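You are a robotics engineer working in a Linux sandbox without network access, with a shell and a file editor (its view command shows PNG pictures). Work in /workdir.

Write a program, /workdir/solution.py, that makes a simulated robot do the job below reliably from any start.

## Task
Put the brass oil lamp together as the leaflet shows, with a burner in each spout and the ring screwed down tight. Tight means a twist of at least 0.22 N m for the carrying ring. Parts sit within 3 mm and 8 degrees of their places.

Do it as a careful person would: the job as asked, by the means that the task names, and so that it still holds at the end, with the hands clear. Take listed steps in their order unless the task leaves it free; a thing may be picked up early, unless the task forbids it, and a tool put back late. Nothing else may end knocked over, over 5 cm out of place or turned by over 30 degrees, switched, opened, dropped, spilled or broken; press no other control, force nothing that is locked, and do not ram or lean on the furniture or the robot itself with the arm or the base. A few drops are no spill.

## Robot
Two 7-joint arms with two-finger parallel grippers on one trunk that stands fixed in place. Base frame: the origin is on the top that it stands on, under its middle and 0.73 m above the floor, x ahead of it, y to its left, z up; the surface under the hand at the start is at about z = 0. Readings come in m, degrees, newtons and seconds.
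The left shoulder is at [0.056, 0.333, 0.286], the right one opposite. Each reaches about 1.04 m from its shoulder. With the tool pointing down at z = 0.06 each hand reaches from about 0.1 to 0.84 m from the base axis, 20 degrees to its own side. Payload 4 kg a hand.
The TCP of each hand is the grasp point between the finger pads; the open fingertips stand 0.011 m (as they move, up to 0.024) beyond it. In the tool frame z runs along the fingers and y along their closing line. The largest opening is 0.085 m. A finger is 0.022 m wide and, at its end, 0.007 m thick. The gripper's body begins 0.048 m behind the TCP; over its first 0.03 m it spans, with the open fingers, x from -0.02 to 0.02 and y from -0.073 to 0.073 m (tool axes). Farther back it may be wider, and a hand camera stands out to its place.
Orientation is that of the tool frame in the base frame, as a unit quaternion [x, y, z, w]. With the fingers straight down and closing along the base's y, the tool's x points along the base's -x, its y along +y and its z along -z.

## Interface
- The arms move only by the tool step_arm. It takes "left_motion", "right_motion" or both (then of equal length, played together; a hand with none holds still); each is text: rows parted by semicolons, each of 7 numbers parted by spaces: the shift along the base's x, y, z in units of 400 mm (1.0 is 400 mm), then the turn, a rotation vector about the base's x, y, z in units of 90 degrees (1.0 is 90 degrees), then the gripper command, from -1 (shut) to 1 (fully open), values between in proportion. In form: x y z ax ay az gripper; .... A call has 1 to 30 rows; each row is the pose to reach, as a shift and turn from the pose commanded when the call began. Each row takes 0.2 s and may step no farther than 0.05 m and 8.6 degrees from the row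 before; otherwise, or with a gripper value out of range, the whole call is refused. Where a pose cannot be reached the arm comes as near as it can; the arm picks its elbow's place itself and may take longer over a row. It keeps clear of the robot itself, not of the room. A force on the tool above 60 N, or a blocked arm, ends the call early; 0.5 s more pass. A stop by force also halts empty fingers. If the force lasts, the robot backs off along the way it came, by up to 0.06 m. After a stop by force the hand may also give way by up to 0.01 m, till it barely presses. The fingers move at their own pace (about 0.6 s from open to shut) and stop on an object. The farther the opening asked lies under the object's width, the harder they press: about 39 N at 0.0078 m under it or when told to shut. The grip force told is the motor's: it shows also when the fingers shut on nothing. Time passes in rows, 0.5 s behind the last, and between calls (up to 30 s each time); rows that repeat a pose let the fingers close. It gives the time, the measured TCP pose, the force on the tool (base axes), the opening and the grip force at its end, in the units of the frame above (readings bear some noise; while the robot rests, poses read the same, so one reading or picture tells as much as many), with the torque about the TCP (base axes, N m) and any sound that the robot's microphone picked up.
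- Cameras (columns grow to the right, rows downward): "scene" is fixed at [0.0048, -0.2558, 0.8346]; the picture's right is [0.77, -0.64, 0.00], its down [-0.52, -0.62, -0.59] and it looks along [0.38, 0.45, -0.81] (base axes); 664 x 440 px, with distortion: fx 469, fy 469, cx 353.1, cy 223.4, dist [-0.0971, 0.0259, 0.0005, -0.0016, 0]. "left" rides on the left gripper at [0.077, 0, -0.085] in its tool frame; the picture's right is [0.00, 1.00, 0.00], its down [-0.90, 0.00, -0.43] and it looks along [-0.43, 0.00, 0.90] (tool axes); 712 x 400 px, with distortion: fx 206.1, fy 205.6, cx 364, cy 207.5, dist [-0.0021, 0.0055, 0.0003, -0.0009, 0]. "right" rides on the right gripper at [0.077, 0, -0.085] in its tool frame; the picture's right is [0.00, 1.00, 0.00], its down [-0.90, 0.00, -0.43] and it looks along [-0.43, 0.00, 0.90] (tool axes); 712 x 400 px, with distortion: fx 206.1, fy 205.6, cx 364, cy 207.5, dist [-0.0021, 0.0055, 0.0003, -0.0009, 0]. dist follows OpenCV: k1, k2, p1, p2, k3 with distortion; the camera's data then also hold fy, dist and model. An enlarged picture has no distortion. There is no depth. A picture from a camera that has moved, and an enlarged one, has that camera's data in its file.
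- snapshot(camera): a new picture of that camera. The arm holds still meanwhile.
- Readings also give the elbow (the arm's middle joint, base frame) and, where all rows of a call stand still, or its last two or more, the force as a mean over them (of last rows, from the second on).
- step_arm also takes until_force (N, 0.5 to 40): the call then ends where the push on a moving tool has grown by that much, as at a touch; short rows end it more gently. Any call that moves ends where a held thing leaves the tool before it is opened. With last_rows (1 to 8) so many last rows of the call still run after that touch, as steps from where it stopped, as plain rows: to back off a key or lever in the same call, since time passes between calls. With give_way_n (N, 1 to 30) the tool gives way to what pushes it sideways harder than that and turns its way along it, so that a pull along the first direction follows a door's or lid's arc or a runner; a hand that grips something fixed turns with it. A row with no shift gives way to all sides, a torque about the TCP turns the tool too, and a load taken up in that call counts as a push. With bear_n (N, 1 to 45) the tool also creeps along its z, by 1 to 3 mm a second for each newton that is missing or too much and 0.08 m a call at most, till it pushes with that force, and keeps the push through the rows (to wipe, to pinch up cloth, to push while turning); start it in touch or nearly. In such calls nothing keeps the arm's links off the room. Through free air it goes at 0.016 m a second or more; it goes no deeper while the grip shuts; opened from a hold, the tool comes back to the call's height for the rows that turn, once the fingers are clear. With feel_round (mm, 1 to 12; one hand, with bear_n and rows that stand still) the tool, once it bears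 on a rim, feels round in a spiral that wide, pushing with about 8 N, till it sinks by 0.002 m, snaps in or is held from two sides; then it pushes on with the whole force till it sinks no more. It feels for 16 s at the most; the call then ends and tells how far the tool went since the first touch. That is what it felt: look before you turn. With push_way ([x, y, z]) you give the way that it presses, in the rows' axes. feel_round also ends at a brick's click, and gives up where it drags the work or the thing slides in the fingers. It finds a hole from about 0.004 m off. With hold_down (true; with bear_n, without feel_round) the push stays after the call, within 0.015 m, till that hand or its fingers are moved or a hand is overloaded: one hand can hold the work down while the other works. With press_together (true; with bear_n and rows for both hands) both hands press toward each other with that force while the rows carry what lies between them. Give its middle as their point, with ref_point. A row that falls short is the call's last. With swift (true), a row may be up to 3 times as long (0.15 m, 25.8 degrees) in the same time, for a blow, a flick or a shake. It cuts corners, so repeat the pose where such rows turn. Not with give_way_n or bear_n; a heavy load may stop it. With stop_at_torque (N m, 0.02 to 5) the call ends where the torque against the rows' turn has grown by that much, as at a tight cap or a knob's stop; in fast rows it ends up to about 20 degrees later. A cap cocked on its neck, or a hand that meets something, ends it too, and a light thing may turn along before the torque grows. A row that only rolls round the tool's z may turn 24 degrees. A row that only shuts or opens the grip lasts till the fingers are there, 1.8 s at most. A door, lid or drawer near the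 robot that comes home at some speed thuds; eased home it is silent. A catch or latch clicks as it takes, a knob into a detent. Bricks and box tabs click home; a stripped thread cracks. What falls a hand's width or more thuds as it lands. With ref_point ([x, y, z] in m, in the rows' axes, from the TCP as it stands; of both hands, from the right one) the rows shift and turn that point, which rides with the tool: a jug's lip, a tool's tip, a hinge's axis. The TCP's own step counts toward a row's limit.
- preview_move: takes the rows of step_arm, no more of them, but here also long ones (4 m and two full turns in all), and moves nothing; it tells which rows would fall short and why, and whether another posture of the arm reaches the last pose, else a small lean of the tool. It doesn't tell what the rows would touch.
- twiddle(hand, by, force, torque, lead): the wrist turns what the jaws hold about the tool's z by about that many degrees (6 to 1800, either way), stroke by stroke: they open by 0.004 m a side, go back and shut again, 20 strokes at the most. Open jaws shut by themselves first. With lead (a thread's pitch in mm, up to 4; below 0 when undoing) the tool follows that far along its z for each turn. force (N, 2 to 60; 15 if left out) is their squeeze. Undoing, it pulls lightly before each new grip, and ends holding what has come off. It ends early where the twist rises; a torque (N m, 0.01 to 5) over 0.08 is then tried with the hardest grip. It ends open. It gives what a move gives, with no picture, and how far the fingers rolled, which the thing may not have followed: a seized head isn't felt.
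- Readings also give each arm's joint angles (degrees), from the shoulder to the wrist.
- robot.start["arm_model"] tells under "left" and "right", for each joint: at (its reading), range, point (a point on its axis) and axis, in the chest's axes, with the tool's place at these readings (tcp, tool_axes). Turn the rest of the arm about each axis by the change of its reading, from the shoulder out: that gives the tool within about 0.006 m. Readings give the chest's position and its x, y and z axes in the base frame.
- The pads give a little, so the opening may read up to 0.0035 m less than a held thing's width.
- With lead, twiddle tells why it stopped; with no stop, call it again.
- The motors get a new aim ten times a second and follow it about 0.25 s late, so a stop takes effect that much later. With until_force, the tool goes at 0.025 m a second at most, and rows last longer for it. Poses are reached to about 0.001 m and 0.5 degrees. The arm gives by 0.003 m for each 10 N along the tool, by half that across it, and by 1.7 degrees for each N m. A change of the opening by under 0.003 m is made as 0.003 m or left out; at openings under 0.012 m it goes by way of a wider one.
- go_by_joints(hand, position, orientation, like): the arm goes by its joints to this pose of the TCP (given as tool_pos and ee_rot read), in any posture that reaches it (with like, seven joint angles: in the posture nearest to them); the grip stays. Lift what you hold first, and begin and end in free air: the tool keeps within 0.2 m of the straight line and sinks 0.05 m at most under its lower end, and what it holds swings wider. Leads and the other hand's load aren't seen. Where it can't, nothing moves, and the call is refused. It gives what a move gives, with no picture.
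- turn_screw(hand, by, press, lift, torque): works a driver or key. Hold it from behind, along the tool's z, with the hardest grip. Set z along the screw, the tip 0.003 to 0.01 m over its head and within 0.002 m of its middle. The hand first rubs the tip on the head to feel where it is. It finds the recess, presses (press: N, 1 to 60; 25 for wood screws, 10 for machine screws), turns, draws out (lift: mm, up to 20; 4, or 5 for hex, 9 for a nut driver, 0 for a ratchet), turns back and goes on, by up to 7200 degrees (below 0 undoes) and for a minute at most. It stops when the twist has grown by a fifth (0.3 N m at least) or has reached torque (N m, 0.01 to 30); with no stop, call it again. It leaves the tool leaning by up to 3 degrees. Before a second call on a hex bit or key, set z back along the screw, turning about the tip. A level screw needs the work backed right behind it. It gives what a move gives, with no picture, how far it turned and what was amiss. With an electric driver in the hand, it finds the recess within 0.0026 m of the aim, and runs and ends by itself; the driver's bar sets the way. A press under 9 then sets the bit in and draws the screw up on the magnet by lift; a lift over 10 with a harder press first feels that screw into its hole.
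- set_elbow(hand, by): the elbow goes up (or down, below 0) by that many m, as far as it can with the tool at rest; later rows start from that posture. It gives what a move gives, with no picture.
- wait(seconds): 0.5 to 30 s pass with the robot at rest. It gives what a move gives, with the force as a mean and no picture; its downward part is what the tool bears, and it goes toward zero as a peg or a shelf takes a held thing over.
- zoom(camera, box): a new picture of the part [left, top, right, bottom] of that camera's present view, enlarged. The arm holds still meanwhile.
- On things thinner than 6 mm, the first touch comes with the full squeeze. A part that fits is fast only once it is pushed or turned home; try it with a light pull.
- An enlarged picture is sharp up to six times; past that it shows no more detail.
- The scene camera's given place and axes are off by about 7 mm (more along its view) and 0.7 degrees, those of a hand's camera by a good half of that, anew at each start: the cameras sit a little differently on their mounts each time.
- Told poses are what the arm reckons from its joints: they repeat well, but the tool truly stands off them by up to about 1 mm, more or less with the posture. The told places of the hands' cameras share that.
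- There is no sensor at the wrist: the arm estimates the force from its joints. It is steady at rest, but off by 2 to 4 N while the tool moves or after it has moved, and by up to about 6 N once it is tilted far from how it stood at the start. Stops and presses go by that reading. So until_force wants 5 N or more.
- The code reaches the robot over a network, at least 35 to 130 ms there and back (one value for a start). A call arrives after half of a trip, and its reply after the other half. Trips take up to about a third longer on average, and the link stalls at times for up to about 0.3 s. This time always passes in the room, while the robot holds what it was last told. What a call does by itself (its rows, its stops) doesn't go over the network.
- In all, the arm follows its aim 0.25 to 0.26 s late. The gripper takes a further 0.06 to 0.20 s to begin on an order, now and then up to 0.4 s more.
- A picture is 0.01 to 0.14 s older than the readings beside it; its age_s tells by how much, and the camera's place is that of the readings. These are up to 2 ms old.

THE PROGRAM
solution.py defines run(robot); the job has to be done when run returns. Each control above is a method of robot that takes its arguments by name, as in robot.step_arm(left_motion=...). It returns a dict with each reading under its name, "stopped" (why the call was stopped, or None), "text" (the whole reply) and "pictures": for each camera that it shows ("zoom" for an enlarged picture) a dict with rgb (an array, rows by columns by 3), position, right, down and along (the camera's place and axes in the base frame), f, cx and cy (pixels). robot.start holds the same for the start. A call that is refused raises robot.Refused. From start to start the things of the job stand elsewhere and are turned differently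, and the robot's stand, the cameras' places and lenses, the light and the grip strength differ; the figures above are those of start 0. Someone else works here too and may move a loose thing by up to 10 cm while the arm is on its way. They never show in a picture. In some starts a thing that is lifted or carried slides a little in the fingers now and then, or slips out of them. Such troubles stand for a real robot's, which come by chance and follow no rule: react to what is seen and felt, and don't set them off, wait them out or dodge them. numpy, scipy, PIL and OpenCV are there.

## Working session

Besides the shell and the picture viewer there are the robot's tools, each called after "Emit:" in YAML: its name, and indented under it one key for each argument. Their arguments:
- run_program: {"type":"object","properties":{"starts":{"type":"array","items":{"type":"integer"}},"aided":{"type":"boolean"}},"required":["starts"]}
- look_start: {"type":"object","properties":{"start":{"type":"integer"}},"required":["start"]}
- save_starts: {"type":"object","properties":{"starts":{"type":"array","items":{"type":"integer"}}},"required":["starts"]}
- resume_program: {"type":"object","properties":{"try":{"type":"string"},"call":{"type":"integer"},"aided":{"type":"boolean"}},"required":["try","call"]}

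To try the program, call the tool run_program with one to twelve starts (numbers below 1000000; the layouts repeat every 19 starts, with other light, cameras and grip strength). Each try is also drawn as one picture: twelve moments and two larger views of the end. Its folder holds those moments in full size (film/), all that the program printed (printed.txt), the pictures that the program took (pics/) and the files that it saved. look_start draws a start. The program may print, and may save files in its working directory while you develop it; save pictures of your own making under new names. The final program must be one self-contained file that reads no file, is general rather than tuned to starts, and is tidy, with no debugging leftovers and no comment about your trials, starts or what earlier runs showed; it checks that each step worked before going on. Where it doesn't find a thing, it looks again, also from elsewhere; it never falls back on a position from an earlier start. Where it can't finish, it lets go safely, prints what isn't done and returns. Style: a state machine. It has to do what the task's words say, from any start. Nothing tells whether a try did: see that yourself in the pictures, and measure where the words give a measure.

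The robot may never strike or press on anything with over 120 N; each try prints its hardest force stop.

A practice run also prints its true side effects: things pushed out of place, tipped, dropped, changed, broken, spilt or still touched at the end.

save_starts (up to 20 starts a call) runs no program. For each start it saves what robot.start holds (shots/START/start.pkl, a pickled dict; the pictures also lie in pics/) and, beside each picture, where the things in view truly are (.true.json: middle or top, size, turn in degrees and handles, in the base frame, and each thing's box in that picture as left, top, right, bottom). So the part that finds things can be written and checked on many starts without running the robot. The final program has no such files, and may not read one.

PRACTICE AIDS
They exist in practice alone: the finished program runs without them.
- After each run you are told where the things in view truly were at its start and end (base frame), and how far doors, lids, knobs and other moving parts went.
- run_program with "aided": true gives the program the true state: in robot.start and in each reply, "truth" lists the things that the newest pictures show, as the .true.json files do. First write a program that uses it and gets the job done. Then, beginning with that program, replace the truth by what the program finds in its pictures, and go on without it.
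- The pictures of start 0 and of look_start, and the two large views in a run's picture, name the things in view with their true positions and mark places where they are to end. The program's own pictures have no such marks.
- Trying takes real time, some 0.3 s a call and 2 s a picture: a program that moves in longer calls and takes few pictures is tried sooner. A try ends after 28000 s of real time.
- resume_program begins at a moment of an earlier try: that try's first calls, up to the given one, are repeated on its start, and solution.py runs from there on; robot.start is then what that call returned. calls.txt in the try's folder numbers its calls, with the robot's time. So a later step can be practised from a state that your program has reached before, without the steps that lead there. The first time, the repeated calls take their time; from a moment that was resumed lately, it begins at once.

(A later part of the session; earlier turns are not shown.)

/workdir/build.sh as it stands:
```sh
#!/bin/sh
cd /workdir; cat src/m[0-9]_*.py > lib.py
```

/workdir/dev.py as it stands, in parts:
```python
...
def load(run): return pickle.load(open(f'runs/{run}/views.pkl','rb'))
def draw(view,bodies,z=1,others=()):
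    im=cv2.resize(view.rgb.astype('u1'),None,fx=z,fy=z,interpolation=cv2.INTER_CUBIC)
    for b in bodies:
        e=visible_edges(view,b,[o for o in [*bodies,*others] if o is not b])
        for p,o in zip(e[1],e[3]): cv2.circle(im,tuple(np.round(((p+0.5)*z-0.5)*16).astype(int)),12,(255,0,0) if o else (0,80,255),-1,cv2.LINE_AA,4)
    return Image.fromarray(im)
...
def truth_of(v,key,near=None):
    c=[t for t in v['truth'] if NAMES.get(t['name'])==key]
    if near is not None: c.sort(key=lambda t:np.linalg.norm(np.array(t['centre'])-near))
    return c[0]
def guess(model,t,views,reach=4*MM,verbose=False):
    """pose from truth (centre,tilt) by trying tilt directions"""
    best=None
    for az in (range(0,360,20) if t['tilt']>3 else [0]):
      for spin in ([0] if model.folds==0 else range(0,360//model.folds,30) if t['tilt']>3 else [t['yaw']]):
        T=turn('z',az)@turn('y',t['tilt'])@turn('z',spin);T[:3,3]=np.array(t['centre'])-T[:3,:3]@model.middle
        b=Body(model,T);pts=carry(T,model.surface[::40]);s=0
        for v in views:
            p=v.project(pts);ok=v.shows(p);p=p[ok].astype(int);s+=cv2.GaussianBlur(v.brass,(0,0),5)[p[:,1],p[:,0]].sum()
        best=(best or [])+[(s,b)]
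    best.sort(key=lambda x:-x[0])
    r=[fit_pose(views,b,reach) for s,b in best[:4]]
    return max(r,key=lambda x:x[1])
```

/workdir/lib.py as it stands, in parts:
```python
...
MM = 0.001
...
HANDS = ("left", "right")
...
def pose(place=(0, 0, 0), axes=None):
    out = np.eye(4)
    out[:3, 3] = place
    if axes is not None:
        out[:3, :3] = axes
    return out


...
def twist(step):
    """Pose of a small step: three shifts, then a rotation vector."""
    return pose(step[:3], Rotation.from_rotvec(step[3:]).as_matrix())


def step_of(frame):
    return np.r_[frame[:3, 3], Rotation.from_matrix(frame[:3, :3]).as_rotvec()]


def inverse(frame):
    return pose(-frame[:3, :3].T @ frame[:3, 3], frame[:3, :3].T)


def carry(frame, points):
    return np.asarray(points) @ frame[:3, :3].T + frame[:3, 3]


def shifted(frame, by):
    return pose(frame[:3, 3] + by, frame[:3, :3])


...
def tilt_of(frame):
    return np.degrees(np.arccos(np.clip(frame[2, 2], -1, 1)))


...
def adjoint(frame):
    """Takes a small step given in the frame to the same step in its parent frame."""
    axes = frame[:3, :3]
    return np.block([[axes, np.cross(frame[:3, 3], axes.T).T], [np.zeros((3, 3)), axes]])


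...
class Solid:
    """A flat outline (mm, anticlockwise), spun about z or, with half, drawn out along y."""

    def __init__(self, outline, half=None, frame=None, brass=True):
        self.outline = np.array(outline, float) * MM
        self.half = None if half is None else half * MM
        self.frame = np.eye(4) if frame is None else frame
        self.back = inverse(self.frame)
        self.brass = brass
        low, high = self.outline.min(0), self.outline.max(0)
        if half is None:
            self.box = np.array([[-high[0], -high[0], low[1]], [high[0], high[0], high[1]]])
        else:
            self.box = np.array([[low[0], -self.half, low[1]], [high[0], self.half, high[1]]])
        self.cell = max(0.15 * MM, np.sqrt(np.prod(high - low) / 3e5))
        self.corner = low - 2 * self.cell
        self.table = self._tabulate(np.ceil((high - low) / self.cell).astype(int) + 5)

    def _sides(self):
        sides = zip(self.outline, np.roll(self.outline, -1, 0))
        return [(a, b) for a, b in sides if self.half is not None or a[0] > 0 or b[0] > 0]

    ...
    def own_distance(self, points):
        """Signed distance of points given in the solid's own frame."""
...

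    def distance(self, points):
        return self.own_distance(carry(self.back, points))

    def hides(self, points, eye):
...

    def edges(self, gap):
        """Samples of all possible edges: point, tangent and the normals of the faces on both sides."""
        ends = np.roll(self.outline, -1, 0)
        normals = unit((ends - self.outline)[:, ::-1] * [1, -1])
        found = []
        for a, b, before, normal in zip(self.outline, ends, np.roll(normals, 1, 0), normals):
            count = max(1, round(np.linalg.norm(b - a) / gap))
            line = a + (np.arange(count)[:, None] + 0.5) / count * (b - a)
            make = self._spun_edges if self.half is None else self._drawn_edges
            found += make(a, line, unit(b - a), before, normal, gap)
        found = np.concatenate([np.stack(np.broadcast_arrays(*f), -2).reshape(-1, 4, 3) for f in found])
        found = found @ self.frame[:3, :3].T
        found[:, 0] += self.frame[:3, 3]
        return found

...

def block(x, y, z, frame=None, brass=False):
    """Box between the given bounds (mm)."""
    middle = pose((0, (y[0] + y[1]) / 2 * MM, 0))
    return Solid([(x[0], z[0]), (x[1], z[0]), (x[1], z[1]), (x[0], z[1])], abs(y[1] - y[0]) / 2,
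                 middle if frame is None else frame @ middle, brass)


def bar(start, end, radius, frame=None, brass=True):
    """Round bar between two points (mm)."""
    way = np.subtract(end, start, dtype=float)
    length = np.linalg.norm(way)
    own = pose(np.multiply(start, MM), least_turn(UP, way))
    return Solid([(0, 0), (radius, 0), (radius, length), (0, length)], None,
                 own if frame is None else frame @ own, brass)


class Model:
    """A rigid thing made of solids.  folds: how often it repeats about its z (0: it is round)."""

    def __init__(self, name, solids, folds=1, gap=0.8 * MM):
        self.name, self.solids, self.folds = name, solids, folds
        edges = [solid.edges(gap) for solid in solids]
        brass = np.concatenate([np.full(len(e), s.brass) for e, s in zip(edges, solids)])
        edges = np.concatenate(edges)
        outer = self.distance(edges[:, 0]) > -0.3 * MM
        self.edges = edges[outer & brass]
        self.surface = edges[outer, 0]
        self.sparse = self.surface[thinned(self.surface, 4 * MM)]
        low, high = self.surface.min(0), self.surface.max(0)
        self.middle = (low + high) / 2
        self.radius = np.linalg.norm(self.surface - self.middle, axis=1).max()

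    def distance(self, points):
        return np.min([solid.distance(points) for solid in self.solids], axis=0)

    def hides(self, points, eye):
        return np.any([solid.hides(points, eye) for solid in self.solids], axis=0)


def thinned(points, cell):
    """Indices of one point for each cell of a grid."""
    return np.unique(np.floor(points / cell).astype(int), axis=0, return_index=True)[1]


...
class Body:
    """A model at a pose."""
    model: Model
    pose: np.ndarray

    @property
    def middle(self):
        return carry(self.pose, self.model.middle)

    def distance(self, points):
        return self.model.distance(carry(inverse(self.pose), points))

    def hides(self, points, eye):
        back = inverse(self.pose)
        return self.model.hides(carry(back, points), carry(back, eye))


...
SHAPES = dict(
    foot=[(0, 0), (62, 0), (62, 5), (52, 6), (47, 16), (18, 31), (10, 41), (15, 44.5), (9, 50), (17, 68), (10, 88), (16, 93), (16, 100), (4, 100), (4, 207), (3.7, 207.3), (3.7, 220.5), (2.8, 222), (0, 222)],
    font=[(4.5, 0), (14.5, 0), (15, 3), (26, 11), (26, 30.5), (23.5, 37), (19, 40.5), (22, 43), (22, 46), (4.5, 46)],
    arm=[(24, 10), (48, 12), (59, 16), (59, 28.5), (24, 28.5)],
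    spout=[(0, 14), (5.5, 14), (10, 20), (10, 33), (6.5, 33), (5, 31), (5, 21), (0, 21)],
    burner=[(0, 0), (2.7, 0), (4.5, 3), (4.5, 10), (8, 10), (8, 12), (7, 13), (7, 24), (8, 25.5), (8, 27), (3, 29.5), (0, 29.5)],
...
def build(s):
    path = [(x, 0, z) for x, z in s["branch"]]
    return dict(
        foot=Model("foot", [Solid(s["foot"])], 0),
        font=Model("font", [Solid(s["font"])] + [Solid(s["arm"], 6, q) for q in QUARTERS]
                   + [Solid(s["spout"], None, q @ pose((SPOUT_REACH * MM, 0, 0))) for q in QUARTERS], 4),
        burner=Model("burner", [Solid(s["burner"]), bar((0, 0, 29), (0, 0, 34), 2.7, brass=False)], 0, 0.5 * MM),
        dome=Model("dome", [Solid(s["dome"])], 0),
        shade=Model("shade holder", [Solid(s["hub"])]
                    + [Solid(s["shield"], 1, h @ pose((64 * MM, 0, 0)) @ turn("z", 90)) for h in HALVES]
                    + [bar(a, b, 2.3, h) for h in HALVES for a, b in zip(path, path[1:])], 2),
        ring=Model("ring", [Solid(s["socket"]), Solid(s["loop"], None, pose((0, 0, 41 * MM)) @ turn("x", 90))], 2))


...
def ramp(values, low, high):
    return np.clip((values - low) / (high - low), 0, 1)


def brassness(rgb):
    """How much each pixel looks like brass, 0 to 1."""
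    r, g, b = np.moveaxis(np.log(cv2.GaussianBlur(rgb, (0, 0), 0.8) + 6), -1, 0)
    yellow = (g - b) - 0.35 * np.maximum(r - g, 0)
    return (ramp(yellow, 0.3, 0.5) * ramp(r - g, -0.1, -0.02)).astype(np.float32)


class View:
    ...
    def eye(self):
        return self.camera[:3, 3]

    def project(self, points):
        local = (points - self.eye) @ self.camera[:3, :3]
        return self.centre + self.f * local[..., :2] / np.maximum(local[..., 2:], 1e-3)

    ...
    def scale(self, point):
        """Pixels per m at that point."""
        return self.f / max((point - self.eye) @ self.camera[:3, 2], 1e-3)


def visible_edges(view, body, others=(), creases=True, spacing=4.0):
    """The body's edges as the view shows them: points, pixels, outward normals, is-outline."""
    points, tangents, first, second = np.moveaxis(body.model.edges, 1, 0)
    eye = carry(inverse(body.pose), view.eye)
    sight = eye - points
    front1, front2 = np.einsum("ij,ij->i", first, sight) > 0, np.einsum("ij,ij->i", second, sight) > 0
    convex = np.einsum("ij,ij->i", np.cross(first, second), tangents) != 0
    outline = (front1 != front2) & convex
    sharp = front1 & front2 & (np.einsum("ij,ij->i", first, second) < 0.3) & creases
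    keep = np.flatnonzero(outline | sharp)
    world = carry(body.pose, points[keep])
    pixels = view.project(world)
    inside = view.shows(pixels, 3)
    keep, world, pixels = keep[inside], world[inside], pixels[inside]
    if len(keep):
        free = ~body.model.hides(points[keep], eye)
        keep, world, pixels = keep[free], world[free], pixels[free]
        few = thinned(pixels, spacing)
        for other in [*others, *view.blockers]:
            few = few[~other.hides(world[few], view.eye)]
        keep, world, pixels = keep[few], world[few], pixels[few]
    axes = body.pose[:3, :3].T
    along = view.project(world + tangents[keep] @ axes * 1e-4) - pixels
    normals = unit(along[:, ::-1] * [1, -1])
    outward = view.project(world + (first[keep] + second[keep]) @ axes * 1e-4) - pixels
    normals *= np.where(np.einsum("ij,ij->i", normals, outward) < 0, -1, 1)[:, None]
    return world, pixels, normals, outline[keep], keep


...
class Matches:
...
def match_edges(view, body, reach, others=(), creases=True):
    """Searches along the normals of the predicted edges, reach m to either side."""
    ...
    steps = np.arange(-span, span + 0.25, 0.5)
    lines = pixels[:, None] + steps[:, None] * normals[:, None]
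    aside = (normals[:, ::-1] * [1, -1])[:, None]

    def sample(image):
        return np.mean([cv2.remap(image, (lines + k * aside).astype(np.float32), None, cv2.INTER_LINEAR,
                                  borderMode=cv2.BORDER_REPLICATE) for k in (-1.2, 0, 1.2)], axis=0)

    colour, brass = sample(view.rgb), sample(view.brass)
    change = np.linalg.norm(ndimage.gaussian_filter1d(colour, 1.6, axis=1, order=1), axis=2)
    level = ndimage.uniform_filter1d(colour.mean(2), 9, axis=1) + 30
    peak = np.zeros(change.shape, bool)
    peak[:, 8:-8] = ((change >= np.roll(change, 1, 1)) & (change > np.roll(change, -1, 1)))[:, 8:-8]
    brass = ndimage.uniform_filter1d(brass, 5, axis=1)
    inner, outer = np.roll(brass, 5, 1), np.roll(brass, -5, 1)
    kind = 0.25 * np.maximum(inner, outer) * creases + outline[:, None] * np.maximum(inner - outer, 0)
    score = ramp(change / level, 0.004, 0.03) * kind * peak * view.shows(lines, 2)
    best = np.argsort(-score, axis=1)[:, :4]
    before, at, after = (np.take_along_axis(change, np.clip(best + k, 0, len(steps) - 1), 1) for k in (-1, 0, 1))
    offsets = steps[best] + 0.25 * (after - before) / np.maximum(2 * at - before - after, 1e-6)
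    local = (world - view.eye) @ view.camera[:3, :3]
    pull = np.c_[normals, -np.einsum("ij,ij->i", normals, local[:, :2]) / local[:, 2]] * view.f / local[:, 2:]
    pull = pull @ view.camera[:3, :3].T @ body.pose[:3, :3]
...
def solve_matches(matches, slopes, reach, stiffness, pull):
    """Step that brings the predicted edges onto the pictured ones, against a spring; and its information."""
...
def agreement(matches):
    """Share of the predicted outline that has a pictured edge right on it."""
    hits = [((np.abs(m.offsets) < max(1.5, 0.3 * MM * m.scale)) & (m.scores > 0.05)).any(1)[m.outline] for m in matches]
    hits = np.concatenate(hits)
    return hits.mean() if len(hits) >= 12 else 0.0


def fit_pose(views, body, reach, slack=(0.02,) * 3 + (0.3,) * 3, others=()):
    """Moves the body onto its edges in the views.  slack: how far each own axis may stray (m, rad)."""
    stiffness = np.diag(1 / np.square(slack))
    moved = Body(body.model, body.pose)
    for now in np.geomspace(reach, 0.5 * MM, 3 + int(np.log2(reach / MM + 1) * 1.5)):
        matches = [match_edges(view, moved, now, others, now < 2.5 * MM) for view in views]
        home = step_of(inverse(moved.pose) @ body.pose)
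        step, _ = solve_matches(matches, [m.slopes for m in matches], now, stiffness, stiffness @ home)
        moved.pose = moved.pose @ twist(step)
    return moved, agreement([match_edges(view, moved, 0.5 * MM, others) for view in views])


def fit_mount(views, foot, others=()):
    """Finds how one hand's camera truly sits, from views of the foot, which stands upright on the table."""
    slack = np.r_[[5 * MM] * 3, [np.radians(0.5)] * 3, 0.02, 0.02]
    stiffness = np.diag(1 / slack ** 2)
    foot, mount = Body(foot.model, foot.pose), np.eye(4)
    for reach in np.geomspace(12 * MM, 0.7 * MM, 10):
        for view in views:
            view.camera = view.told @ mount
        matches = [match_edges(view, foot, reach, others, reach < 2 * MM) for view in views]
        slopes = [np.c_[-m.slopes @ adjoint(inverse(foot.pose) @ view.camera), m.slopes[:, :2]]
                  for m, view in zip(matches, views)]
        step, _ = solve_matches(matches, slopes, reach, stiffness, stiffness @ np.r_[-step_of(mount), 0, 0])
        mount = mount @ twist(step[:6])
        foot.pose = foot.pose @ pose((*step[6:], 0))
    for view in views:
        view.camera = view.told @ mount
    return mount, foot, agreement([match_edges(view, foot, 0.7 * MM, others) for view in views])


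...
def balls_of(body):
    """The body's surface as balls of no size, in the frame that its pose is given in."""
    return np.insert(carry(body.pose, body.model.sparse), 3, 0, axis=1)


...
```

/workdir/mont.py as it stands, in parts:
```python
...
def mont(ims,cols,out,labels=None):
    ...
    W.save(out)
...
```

View /tmp/a.png

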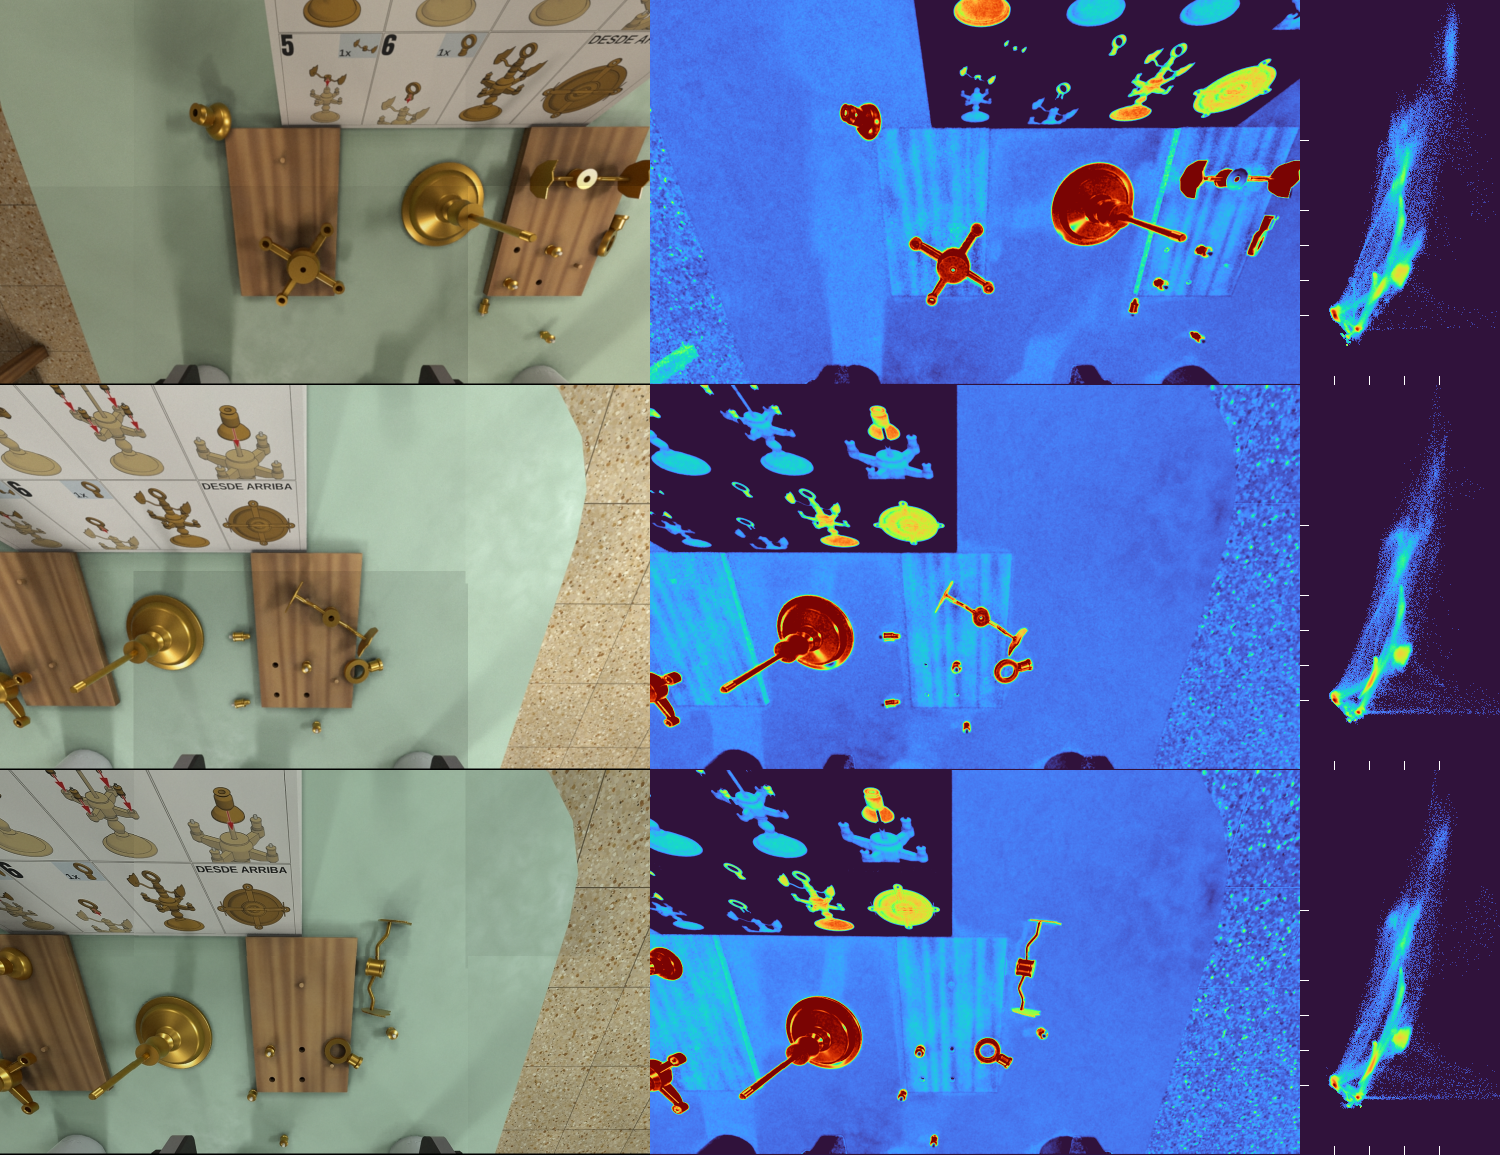

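```bash
cd /workdir; python3 - <<'E'
s=open('src/m1_geometry.py').read()
s=s.replace("frame=None, brass=True):\n        self.outline","frame=None, seen=True):\n        self.outline").replace("self.brass = brass","self.seen = seen")
s=s.replace("def block(x, y, z, frame=None, brass=False)","def block(x, y, z, frame=None, seen=True)").replace("frame @ middle, brass)","frame @ middle, seen)")
s=s.replace("frame=None, brass=True):\n    \"\"\"Round","frame=None, seen=True):\n    \"\"\"Round").replace("frame @ own, brass)","frame @ own, seen)")
a=s.index("class Model:");b=s.index("    def distance(self, points):\n        return np.min")
s=s[:a]+'''class Model:
    """A rigid thing made of solids.  folds: how often it repeats about its z (0: it is round)."""

    def __init__(self, name, solids, folds=1, gap=0.8 * MM, stuff="brass", stands=False):
        self.name, self.solids, self.folds, self.stuff, self.stands = name, solids, folds, stuff, stands
        edges = np.concatenate([solid.edges(gap) for solid in solids if solid.seen])
        self.edges = edges[self.distance(edges[:, 0]) > -0.3 * MM]
        skin = np.concatenate([solid.skin(2 * gap) for solid in solids if solid.seen])
        skin = skin[self.distance(skin) > -0.3 * MM]
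        self.sparse = skin[thinned(skin, 5 * gap)]
        corners = np.concatenate([piece for solid in solids for piece in solid.pieces()])
        self.middle = (corners.min(0) + corners.max(0)) / 2
        self.radius = np.linalg.norm(corners - self.middle, axis=1).max()

'''+s[b:]
s=s.replace('''    def edges(self, gap):
        """Samples''','''    def pieces(self):
        """Sets of points whose convex hulls make up the solid."""
        if self.half is not None:
            return [carry(self.frame, [(x, y, z) for x, z in self.outline for y in (-self.half, self.half)])]
        angles = np.linspace(0, 2 * np.pi, 24, endpoint=False)
        return [carry(self.frame, [(r * np.cos(a), r * np.sin(a), z) for r, z in side for a in angles])
                for side in self._sides()]

    def skin(self, gap):
        """Points all over the surface."""
        points = self.edges(gap)[:, 0]
        if self.half is None:
            return points
        lines = [np.linspace(low, high, int((high - low) / gap) + 2) for low, high in self.box.T]
        grid = np.stack(np.meshgrid(*lines), -1).reshape(-1, 3)
        depth = self.own_distance(grid)
        return np.concatenate([points, carry(self.frame, grid[(depth <= 0.1 * MM) & (depth > -gap / 2)])])

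    def edges(self, gap):
        """Samples''')
s=s.replace('''    def distance(self, points):
        return self.model.distance(carry(inverse(self.pose), points))
''','''    @property
    def lowest(self):
        return carry(self.pose, self.model.sparse)[:, 2].min()

    def distance(self, points):
        return self.model.distance(carry(inverse(self.pose), points))
''')
open('src/m1_geometry.py','w').write(s)
s=open('src/m2_models.py').read()
s=s.replace("brass=False","seen=False").replace('''[Solid(s["foot"])], 0)''','''[Solid(s["foot"])], 0, stands=True)''')
s+='''


def board(name, pegs):
    return Model(name, [block((-125, 125), (-80, 80), (0, 16))]
                 + [bar((x, y, 15), (x, y, 26), 3.2, seen=False) for x, y in pegs], 2, 3 * MM, "wood", True)


BURNER_BOARD = board("burner board", [(60, 0), (-70, -50)])
PEGGED_BOARD = board("pegged board", [(85, 0), (-30, 0)])
LEAFLET = Model("leaflet", [Solid([(-96, 0), (-93, 0), (55, 263), (52, 265)], 210),
                            Solid([(-90, 0), (96, 0), (96, 4), (54, 255)], 208, seen=False)], 1, 4 * MM, "paper", True)
MAST = Body(Model("mast", [bar((0, 0, 0), (0, 0, 100), 52), block((-40, 35), (-100, 100), (70, 130)),
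                           bar((0, 0, 0), (0, 0, 900), 30)], gap=20 * MM), np.eye(4))
PEDESTALS = [Body(Model("arm", [bar((0, 0, 0), (0, 0, 220), 49), bar((0, 0, 180), (0, 0, 335), 75)], gap=20 * MM),
                  pose((0.06, y, 0))) for y in (-0.33, 0.33)]
'''
open('src/m2_models.py','w').write(s)

s=open('src/m3_vision.py').read()
a=s.index("def brassness");b=s.index("    @property\n    def eye")
s=s[:a]+'''def hues(rgb):
    """Red against green, and green against blue, as logarithms."""
    r, g, b = np.moveaxis(np.log(cv2.GaussianBlur(rgb.astype(np.float32), (0, 0), 0.8) + 6), -1, 0)
    return r - g, g - b


def table_hue(rgb):
    """The table is the greenest thing in sight: its hue tells the camera's colour cast."""
    red, yellow = hues(rgb)
    green = red < np.percentile(red, 12) + 0.04
    return float(np.median(red[green])), float(np.median(yellow[green]))


def stuff_masks(rgb, cast):
    """How much each pixel looks like brass, wood and paper, 0 to 1."""
    red, yellow = (hue - table for hue, table in zip(hues(rgb), cast))
    gold = yellow - 0.55 * red
    glint = ramp(rgb[..., 0], 225, 248) * ramp(yellow, 0.0, 0.08) * ramp(red, 0.05, 0.1)
    return dict(brass=np.maximum(ramp(gold, 0.2, 0.42) * ramp(red, 0.02, 0.1), glint),
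                wood=ramp(red, 0.16, 0.28), paper=ramp(gold, -0.04, -0.1))


class View:
    """An enlarged picture with the pose of its camera.  doubt: how far that pose may be off, against other views."""

    def __init__(self, picture, mount, cast, doubt=0.2 * MM):
        self.rgb = picture["rgb"].astype(np.float32)
        self.masks = stuff_masks(self.rgb, cast)
        self.f, self.centre = picture["f"], np.array([picture["cx"], picture["cy"]])
        self.size = np.array(self.rgb.shape[1::-1])
        axes = np.array([picture[k] for k in ("right", "down", "along")]).T
        self.told = pose(picture["position"], Rotation.from_matrix(axes).as_matrix())
        self.camera = self.told @ mount
        self.doubt = doubt
        self.blockers = []

'''+s[b:]
s=s.replace("    if len(keep):\n        free","    if len(keep):\n        free")
s=s.replace('''    convex = np.einsum("ij,ij->i", np.cross(first, second), tangents) != 0
    outline = (front1 != front2) & convex
''','''    outline = front1 != front2
''')
s=s.replace("colour, brass = sample(view.rgb), sample(view.brass)","colour, stuff = sample(view.rgb), sample(view.masks[body.model.stuff])")
s=s.replace('''    brass = ndimage.uniform_filter1d(brass, 5, axis=1)
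    inner, outer = np.roll(brass, 5, 1), np.roll(brass, -5, 1)''','''    stuff = ndimage.uniform_filter1d(stuff, 5, axis=1)
    inner, outer = np.roll(stuff, 5, 1), np.roll(stuff, -5, 1)''')
a=s.index("def fit_pose");b=s.index("def fit_mount")
s=s[:a]+'''def leeway(shifts, turns):
    """How far a fit may stray: along three axes (mm) and about them (degrees)."""
    return np.r_[np.multiply(shifts, np.ones(3)) * MM, np.radians(turns) * np.ones(3)]


LOOSE, ON_TABLE = leeway(15, 20), leeway((20, 20, 1), (0.2, 0.2, 10))


def fit_pose(views, body, reach, slack=None, others=(), frame=None):
    """Moves the body onto its edges in the views, straying by about slack in the frame.  Also gives the agreement."""
    slack = (ON_TABLE if body.model.stands else LOOSE) if slack is None else slack
    frame = pose(body.middle) if frame is None else frame
    stiffness = np.diag(np.concatenate([slack, *([view.doubt] * 2 for view in views)]) ** -2.0)
    home, change, offsets = inverse(frame) @ body.pose, np.eye(4), np.zeros((len(views), 2))

    def matched(reach):
        return [match_edges(view, Body(body.model, shifted(frame @ change @ home, view.camera[:3, :2] @ offset)),
                            reach, others, reach * view.scale(body.middle) < 12) for view, offset in zip(views, offsets)]

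    for now in np.geomspace(reach, 0.5 * MM, 3 + int(np.log2(reach / MM + 1) * 1.5)):
        matches, slopes = matched(now), []
        for k, (view, match) in enumerate(zip(views, matches)):
            own = np.zeros((len(match.slopes), len(views), 2))
            own[:, k] = match.slopes[:, :3] @ (frame @ change @ home)[:3, :3].T @ view.camera[:3, :2]
            slopes.append(np.c_[match.slopes @ adjoint(inverse(change @ home)), own.reshape(-1, offsets.size)])
        step, _ = solve_matches(matches, slopes, now, stiffness, -stiffness @ np.r_[step_of(change), offsets.ravel()])
        change, offsets = twist(step[:6]) @ change, offsets + step[6:].reshape(-1, 2)
    return Body(body.model, frame @ change @ home), agreement(matched(0.5 * MM))


'''+s[b:]
s+='''

# ---------------------------------------------------------------- finding things

TABLE_AREA = np.array([[0.02, -0.62], [0.78, 0.62]])
UNKNOWN = 0.3


def silhouette(view, bodies):
    mask = np.zeros(view.size[::-1], np.uint8)
    for body in bodies:
        for piece in (piece for solid in body.model.solids for piece in solid.pieces()):
            pixels = view.project(carry(body.pose, piece)).clip(-2e4, 2e4)
            cv2.fillConvexPoly(mask, cv2.convexHull(np.round(pixels).astype(np.int32)), 1)
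    return mask


class Evidence:
    """Where the views show one kind of stuff that the known bodies do not account for."""

    def __init__(self, views, stuff, known):
        self.views, self.sharp, self.soft = views, [], []
        for view in views:
            covered = cv2.dilate(silhouette(view, known), np.ones((7, 7), np.uint8))
            mask = np.where(covered, np.minimum(view.masks[stuff] + 0.1, UNKNOWN), view.masks[stuff])
            mask[[0, -1]] = mask[:, [0, -1]] = UNKNOWN
            self.sharp.append(mask)
            self.soft.append((mask + np.maximum(cv2.GaussianBlur(cv2.dilate(mask, np.ones((5, 5))), (0, 0), 3), mask)) / 2)

    def at(self, points, soft=False):
        """Mean over the views of the evidence at these points."""
        total = 0
        for view, mask in zip(self.views, self.soft if soft else self.sharp):
            pixels = (view.project(points) + 0.5).clip(0, view.size - 1).astype(int)
            total = total + mask[pixels[..., 1], pixels[..., 0]]
        return total / len(self.views)

    def seeds(self, model, count, area, rng):
        """Random poses that put some point of the model where the stuff is seen: axes and places."""
        tilts = rng.uniform(0, 180, count) * (rng.random(count) < (0 if model.stands else 0.7))
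        spins = rng.uniform(0, 360, (2, count))
        axes = Rotation.from_euler("ZYZ", np.c_[spins[0], tilts, spins[1]], degrees=True).as_matrix()
        points = rng.permutation(model.sparse)[:64] @ np.swapaxes(axes, 1, 2)
        anchors = points[np.arange(count), rng.integers(64, size=count)]
        heights = anchors[:, 2] - (0 if model.stands else points[..., 2].min(1) - rng.choice([0, 0, 0.008, 0.016, 0.016], count))
        spots = np.full((count, 3), -1.0)
        for k, (view, mask) in enumerate(zip(self.views, self.sharp)):
            pixels = np.argwhere(mask > 0.6)[:, ::-1]
            ground = view.eye - view.eye[2] * (rays := view.rays(pixels)) / rays[:, 2:]
            rays = rays[within(ground, area + [[-0.05], [0.05]])]
            if len(rays):
                own = slice(k, None, len(self.views))
                rays = rng.choice(rays, len(spots[own]))
                spots[own] = view.eye + rays * ((heights[own] - view.eye[2]) / rays[:, 2])[:, None]
        good = within(spots - anchors, area) & (self.at(spots, True) > 0.4)
        return axes[good], (spots - anchors)[good]


def within(points, area):
    return ((points[..., :2] > area[0]) & (points[..., :2] < area[1])).all(-1)


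def likely_poses(evidence, model, area, rng):
    """Poses that cover the evidence best, by random search."""
    axes, places = evidence.seeds(model, 24000, area, rng)
    samples = rng.permutation(model.sparse)[:140]
    free = np.array([1, 1, 0, 0, 0, 1]) if model.stands else np.ones(6)

    def scored(axes, places, count, soft):
        points = samples[:count] @ np.swapaxes(axes, -1, -2) + places[..., None, :]
        return evidence.at(points, soft).mean(-1) + 30 * np.minimum(points[..., 2].min(-1) + 2 * MM, 0)

    order = np.argsort(-scored(axes, places, 30, True))
    for keep, spread in zip(np.geomspace(400, 40, 14).astype(int), np.geomspace(0.15, 0.025, 14)):
        axes, places = axes[order[:keep]], places[order[:keep]]
        steps = rng.normal(size=(len(axes), 10, 6)) * free * np.repeat([spread * model.radius ** 0.5 * 0.15, spread * 1.5], 3)
        steps[:, 0] = 0
        turned = Rotation.from_rotvec(steps[..., 3:].reshape(-1, 3)).as_matrix().reshape(-1, 10, 3, 3) @ axes[:, None]
        moved = places[:, None] + steps[..., :3] + (axes[:, None] - turned) @ model.middle
        scores = scored(turned, moved, 60 if keep > 120 else 140, keep > 70)
        best = np.arange(len(axes)), scores.argmax(1)
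        axes, places, order = turned[best], moved[best], np.argsort(-scores[best])
    return [Body(model, pose(places[k], axes[k])) for k in order]


def misfit(body, other):
    """How far, at most, the one body's surface lies from the other's."""
    return other.distance(carry(body.pose, body.model.sparse)).max()


def find(model, views, known, rng, area=TABLE_AREA):
    """The best match for one more thing of this model in the views, or None."""
    evidence = Evidence(views, model.stuff, known)
    guesses = []
    for body in likely_poses(evidence, model, area, rng):
        if len(guesses) < 6 and all(misfit(body, other) > 3 * MM for other in guesses):
            guesses.append(body)
    best, best_score = None, 0
    for guess in guesses:
        body, agrees = fit_pose(views, guess, 0.1 * model.radius ** 0.5 / 6, others=known)
        cover = evidence.at(carry(body.pose, model.sparse)).mean()
        if DEBUG: print('   ', model.name, body.middle * 1e3, '%.0f' % tilt_of(body.pose), '%.2f %.2f' % (agrees, cover))
        if agrees > 0.4 and cover > 0.42 and agrees + cover > best_score:
            best, best_score = body, agrees + cover
    return best


DEBUG = False
'''
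open('src/m3_vision.py','w').write(s)
s=open('dev.py').read()
s=s.replace("model.surface[::40]","model.sparse").replace("v.brass","v.masks['brass']")
s+='''
def views_of(V,mounts=None,casts=None,doubt=0.2*MM):
    casts=casts or {}
    return [View(v,(mounts or {}).get(v['hand'],np.eye(4)),casts.get(v['hand'],(-0.12,0.12)),doubt) for v in V]
def calibrated(V,M):
    mounts={};casts={}
    for h in HANDS:
        P=[v for v in V if v['hand']==h and v['name']=='pano'];C=[v for v in V if v['hand']==h and v['name']=='cal']
        if not C: continue
        casts[h]=table_hue((P or C)[0]['rgb']);t=truth_of(C[0],'foot')['centre']
        mounts[h]=fit_mount(views_of(C,None,casts),Body(M['foot'],pose((*t[:2],0))))[0]
    return mounts,casts
'''
open('dev.py','w').write(s)
E
./build.sh
cat > /tmp/k.py <<'E'
from dev import *
import lib,time,sys
M=build(SHAPES);print({k:len(m.sparse) for k,m in M.items()},len(LEAFLET.sparse),len(BURNER_BOARD.sparse))
lib.DEBUG=True
V=load('015_start10');mounts,casts=calibrated(V,M);print(casts)
vs=views_of([v for v in V if v['name']=='pano'],mounts,casts,1.2*MM);known=[];rng=np.random.default_rng(0)
for m in [LEAFLET,M['foot'],BURNER_BOARD,PEGGED_BOARD,M['font'],M['shade'],M['dome'],M['ring']]+[M['burner']]*4:
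    t=time.time();b=find(m,vs,[k for k in known if k.model.stuff!='wood' or m.stuff=='wood'],rng);print(m.name,None if b is None else b.middle*1e3,'%.1fs'%(time.time()-t))
    if b: known.append(b)
mont([draw(v,known).crop((400,0,1800,700)) for v in vs[1:3]],1,'/tmp/a.png')
E
python3 - < /tmp/k.py
```

```text
{'foot': 2715, 'font': 1764, 'burner': 235, 'dome': 518, 'shade': 825, 'ring': 388} 182 432
{'left': (-0.06978559494018555, 0.17025375366210938), 'right': (-0.10650277137756348, 0.15376949310302734)}
    leaflet [607.68 -50.92 135.26] 0 0.77 0.45
    leaflet [607.68 -50.94 135.23] 0 0.77 0.45
    leaflet [612.6  -51.06 134.13] 0 0.63 0.48
    leaflet [706.39  -3.58 132.61] 0 0.47 0.39
    leaflet [706.3  -41.15 132.6 ] 0 0.46 0.40
    leaflet [706.24  20.95 132.78] 0 0.43 0.40
leaflet [607.68 -50.92 135.26] 1.5s
    foot [405.27 -83.28 111.51] 0 0.92 0.92
foot [405.27 -83.28 111.51] 1.2s
    burner board [384.82 159.41  13.03] 0 0.96 0.92
    burner board [384.82 159.41  13.03] 0 0.96 0.92
    burner board [384.82 159.41  13.03] 0 0.96 0.92
    burner board [384.82 159.41  13.03] 0 0.96 0.92
burner board [384.82 159.41  13.03] 1.4s
    pegged board [ 385.1  -261.51   14.22] 0 0.93 0.86
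    pegged board [ 385.1  -261.51   14.22] 0 0.93 0.86
    pegged board [ 385.1  -261.51   14.22] 0 0.93 0.86
    pegged board [ 385.1  -261.51   14.22] 0 0.93 0.86
pegged board [ 385.1  -261.51   14.22] 1.7s
    font [321.32 131.7   38.31] 1 0.77 0.82
    font [321.33 131.68  38.33] 1 0.77 0.82
    font [321.32 131.7   38.28] 1 0.77 0.82
    font [321.34 131.67  38.34] 1 0.77 0.82
    font [321.32 131.69  38.32] 1 0.77 0.82
    font [321.32 131.7   38.3 ] 1 0.77 0.82
font [321.32 131.69  38.32] 2.9s
    shade holder [ 445.46 -262.48   40.4 ] 1 0.71 0.66
    shade holder [ 445.46 -262.5    40.35] 1 0.71 0.66
    shade holder [ 445.46 -262.49   40.39] 1 0.70 0.66
    shade holder [ 445.46 -262.51   40.35] 1 0.71 0.66
    shade holder [ 445.47 -262.51   40.33] 1 0.70 0.65
    shade holder [ 445.46 -262.49   40.37] 1 0.71 0.66
shade holder [ 445.46 -262.49   40.37] 2.2s
    dome [521.3  256.84  26.77] 46 0.66 0.87
    dome [521.17 255.34  28.93] 32 0.87 0.87
    dome [521.18 255.21  29.08] 32 0.88 0.87
    dome [521.17 255.27  29.03] 32 0.87 0.87
    dome [521.17 255.33  28.95] 32 0.88 0.86
dome [521.18 255.21  29.08] 1.1s
    ring [ 360.8  -349.6    16.23] 82 0.81 0.68
    ring [ 360.81 -349.6    16.24] 82 0.80 0.68
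    ring [ 360.75 -349.61   16.13] 81 0.82 0.69
    ring [ 360.8  -349.63   16.33] 82 0.78 0.68
    ring [ 360.8  -349.59   16.24] 82 0.81 0.68
    ring [ 360.93 -349.75   16.86] 83 0.82 0.66
ring [ 360.75 -349.61   16.13] 1.4s
    burner [ 235.59 -183.77   11.69] 56 0.60 0.71
    burner [ 285.1  -209.29   25.06] 2 0.82 0.74
    burner [ 235.45 -183.68   14.94] 46 0.59 0.71
    burner [ 340.32 -261.38   25.19] 3 0.79 0.72
burner [ 285.1  -209.29   25.06] 1.0s
    burner [ 340.35 -261.37   25.19] 2 0.77 0.71
    burner [ 235.33 -183.38   12.8 ] 53 0.59 0.70
    burner [ 234.97 -182.15   13.46] 51 0.59 0.70
burner [ 340.35 -261.37   25.19] 0.9s
    burner [ 235.41 -183.81   15.21] 47 0.60 0.71
    burner [ 234.36 -185.31   11.12] 57 0.60 0.68
    burner [ 235.76 -184.84    9.56] 151 0.52 0.70
    burner [ 236.25 -185.18   12.3 ] 129 0.56 0.68
    burner [ 231.44 -187.73    7.91] 147 0.56 0.69
burner [ 235.41 -183.81   15.21] 1.1s
    burner [ 178.84 -311.47   12.  ] 147 0.57 0.65
    burner [ 182.46 -306.8    20.82] 28 0.63 0.64
    burner [ 180.25 -308.15   19.23] 2 0.91 0.61
    burner [ 179.7  -306.82   15.1 ] 158 0.61 0.61
burner [ 180.25 -308.15   19.23] 1.1s
```

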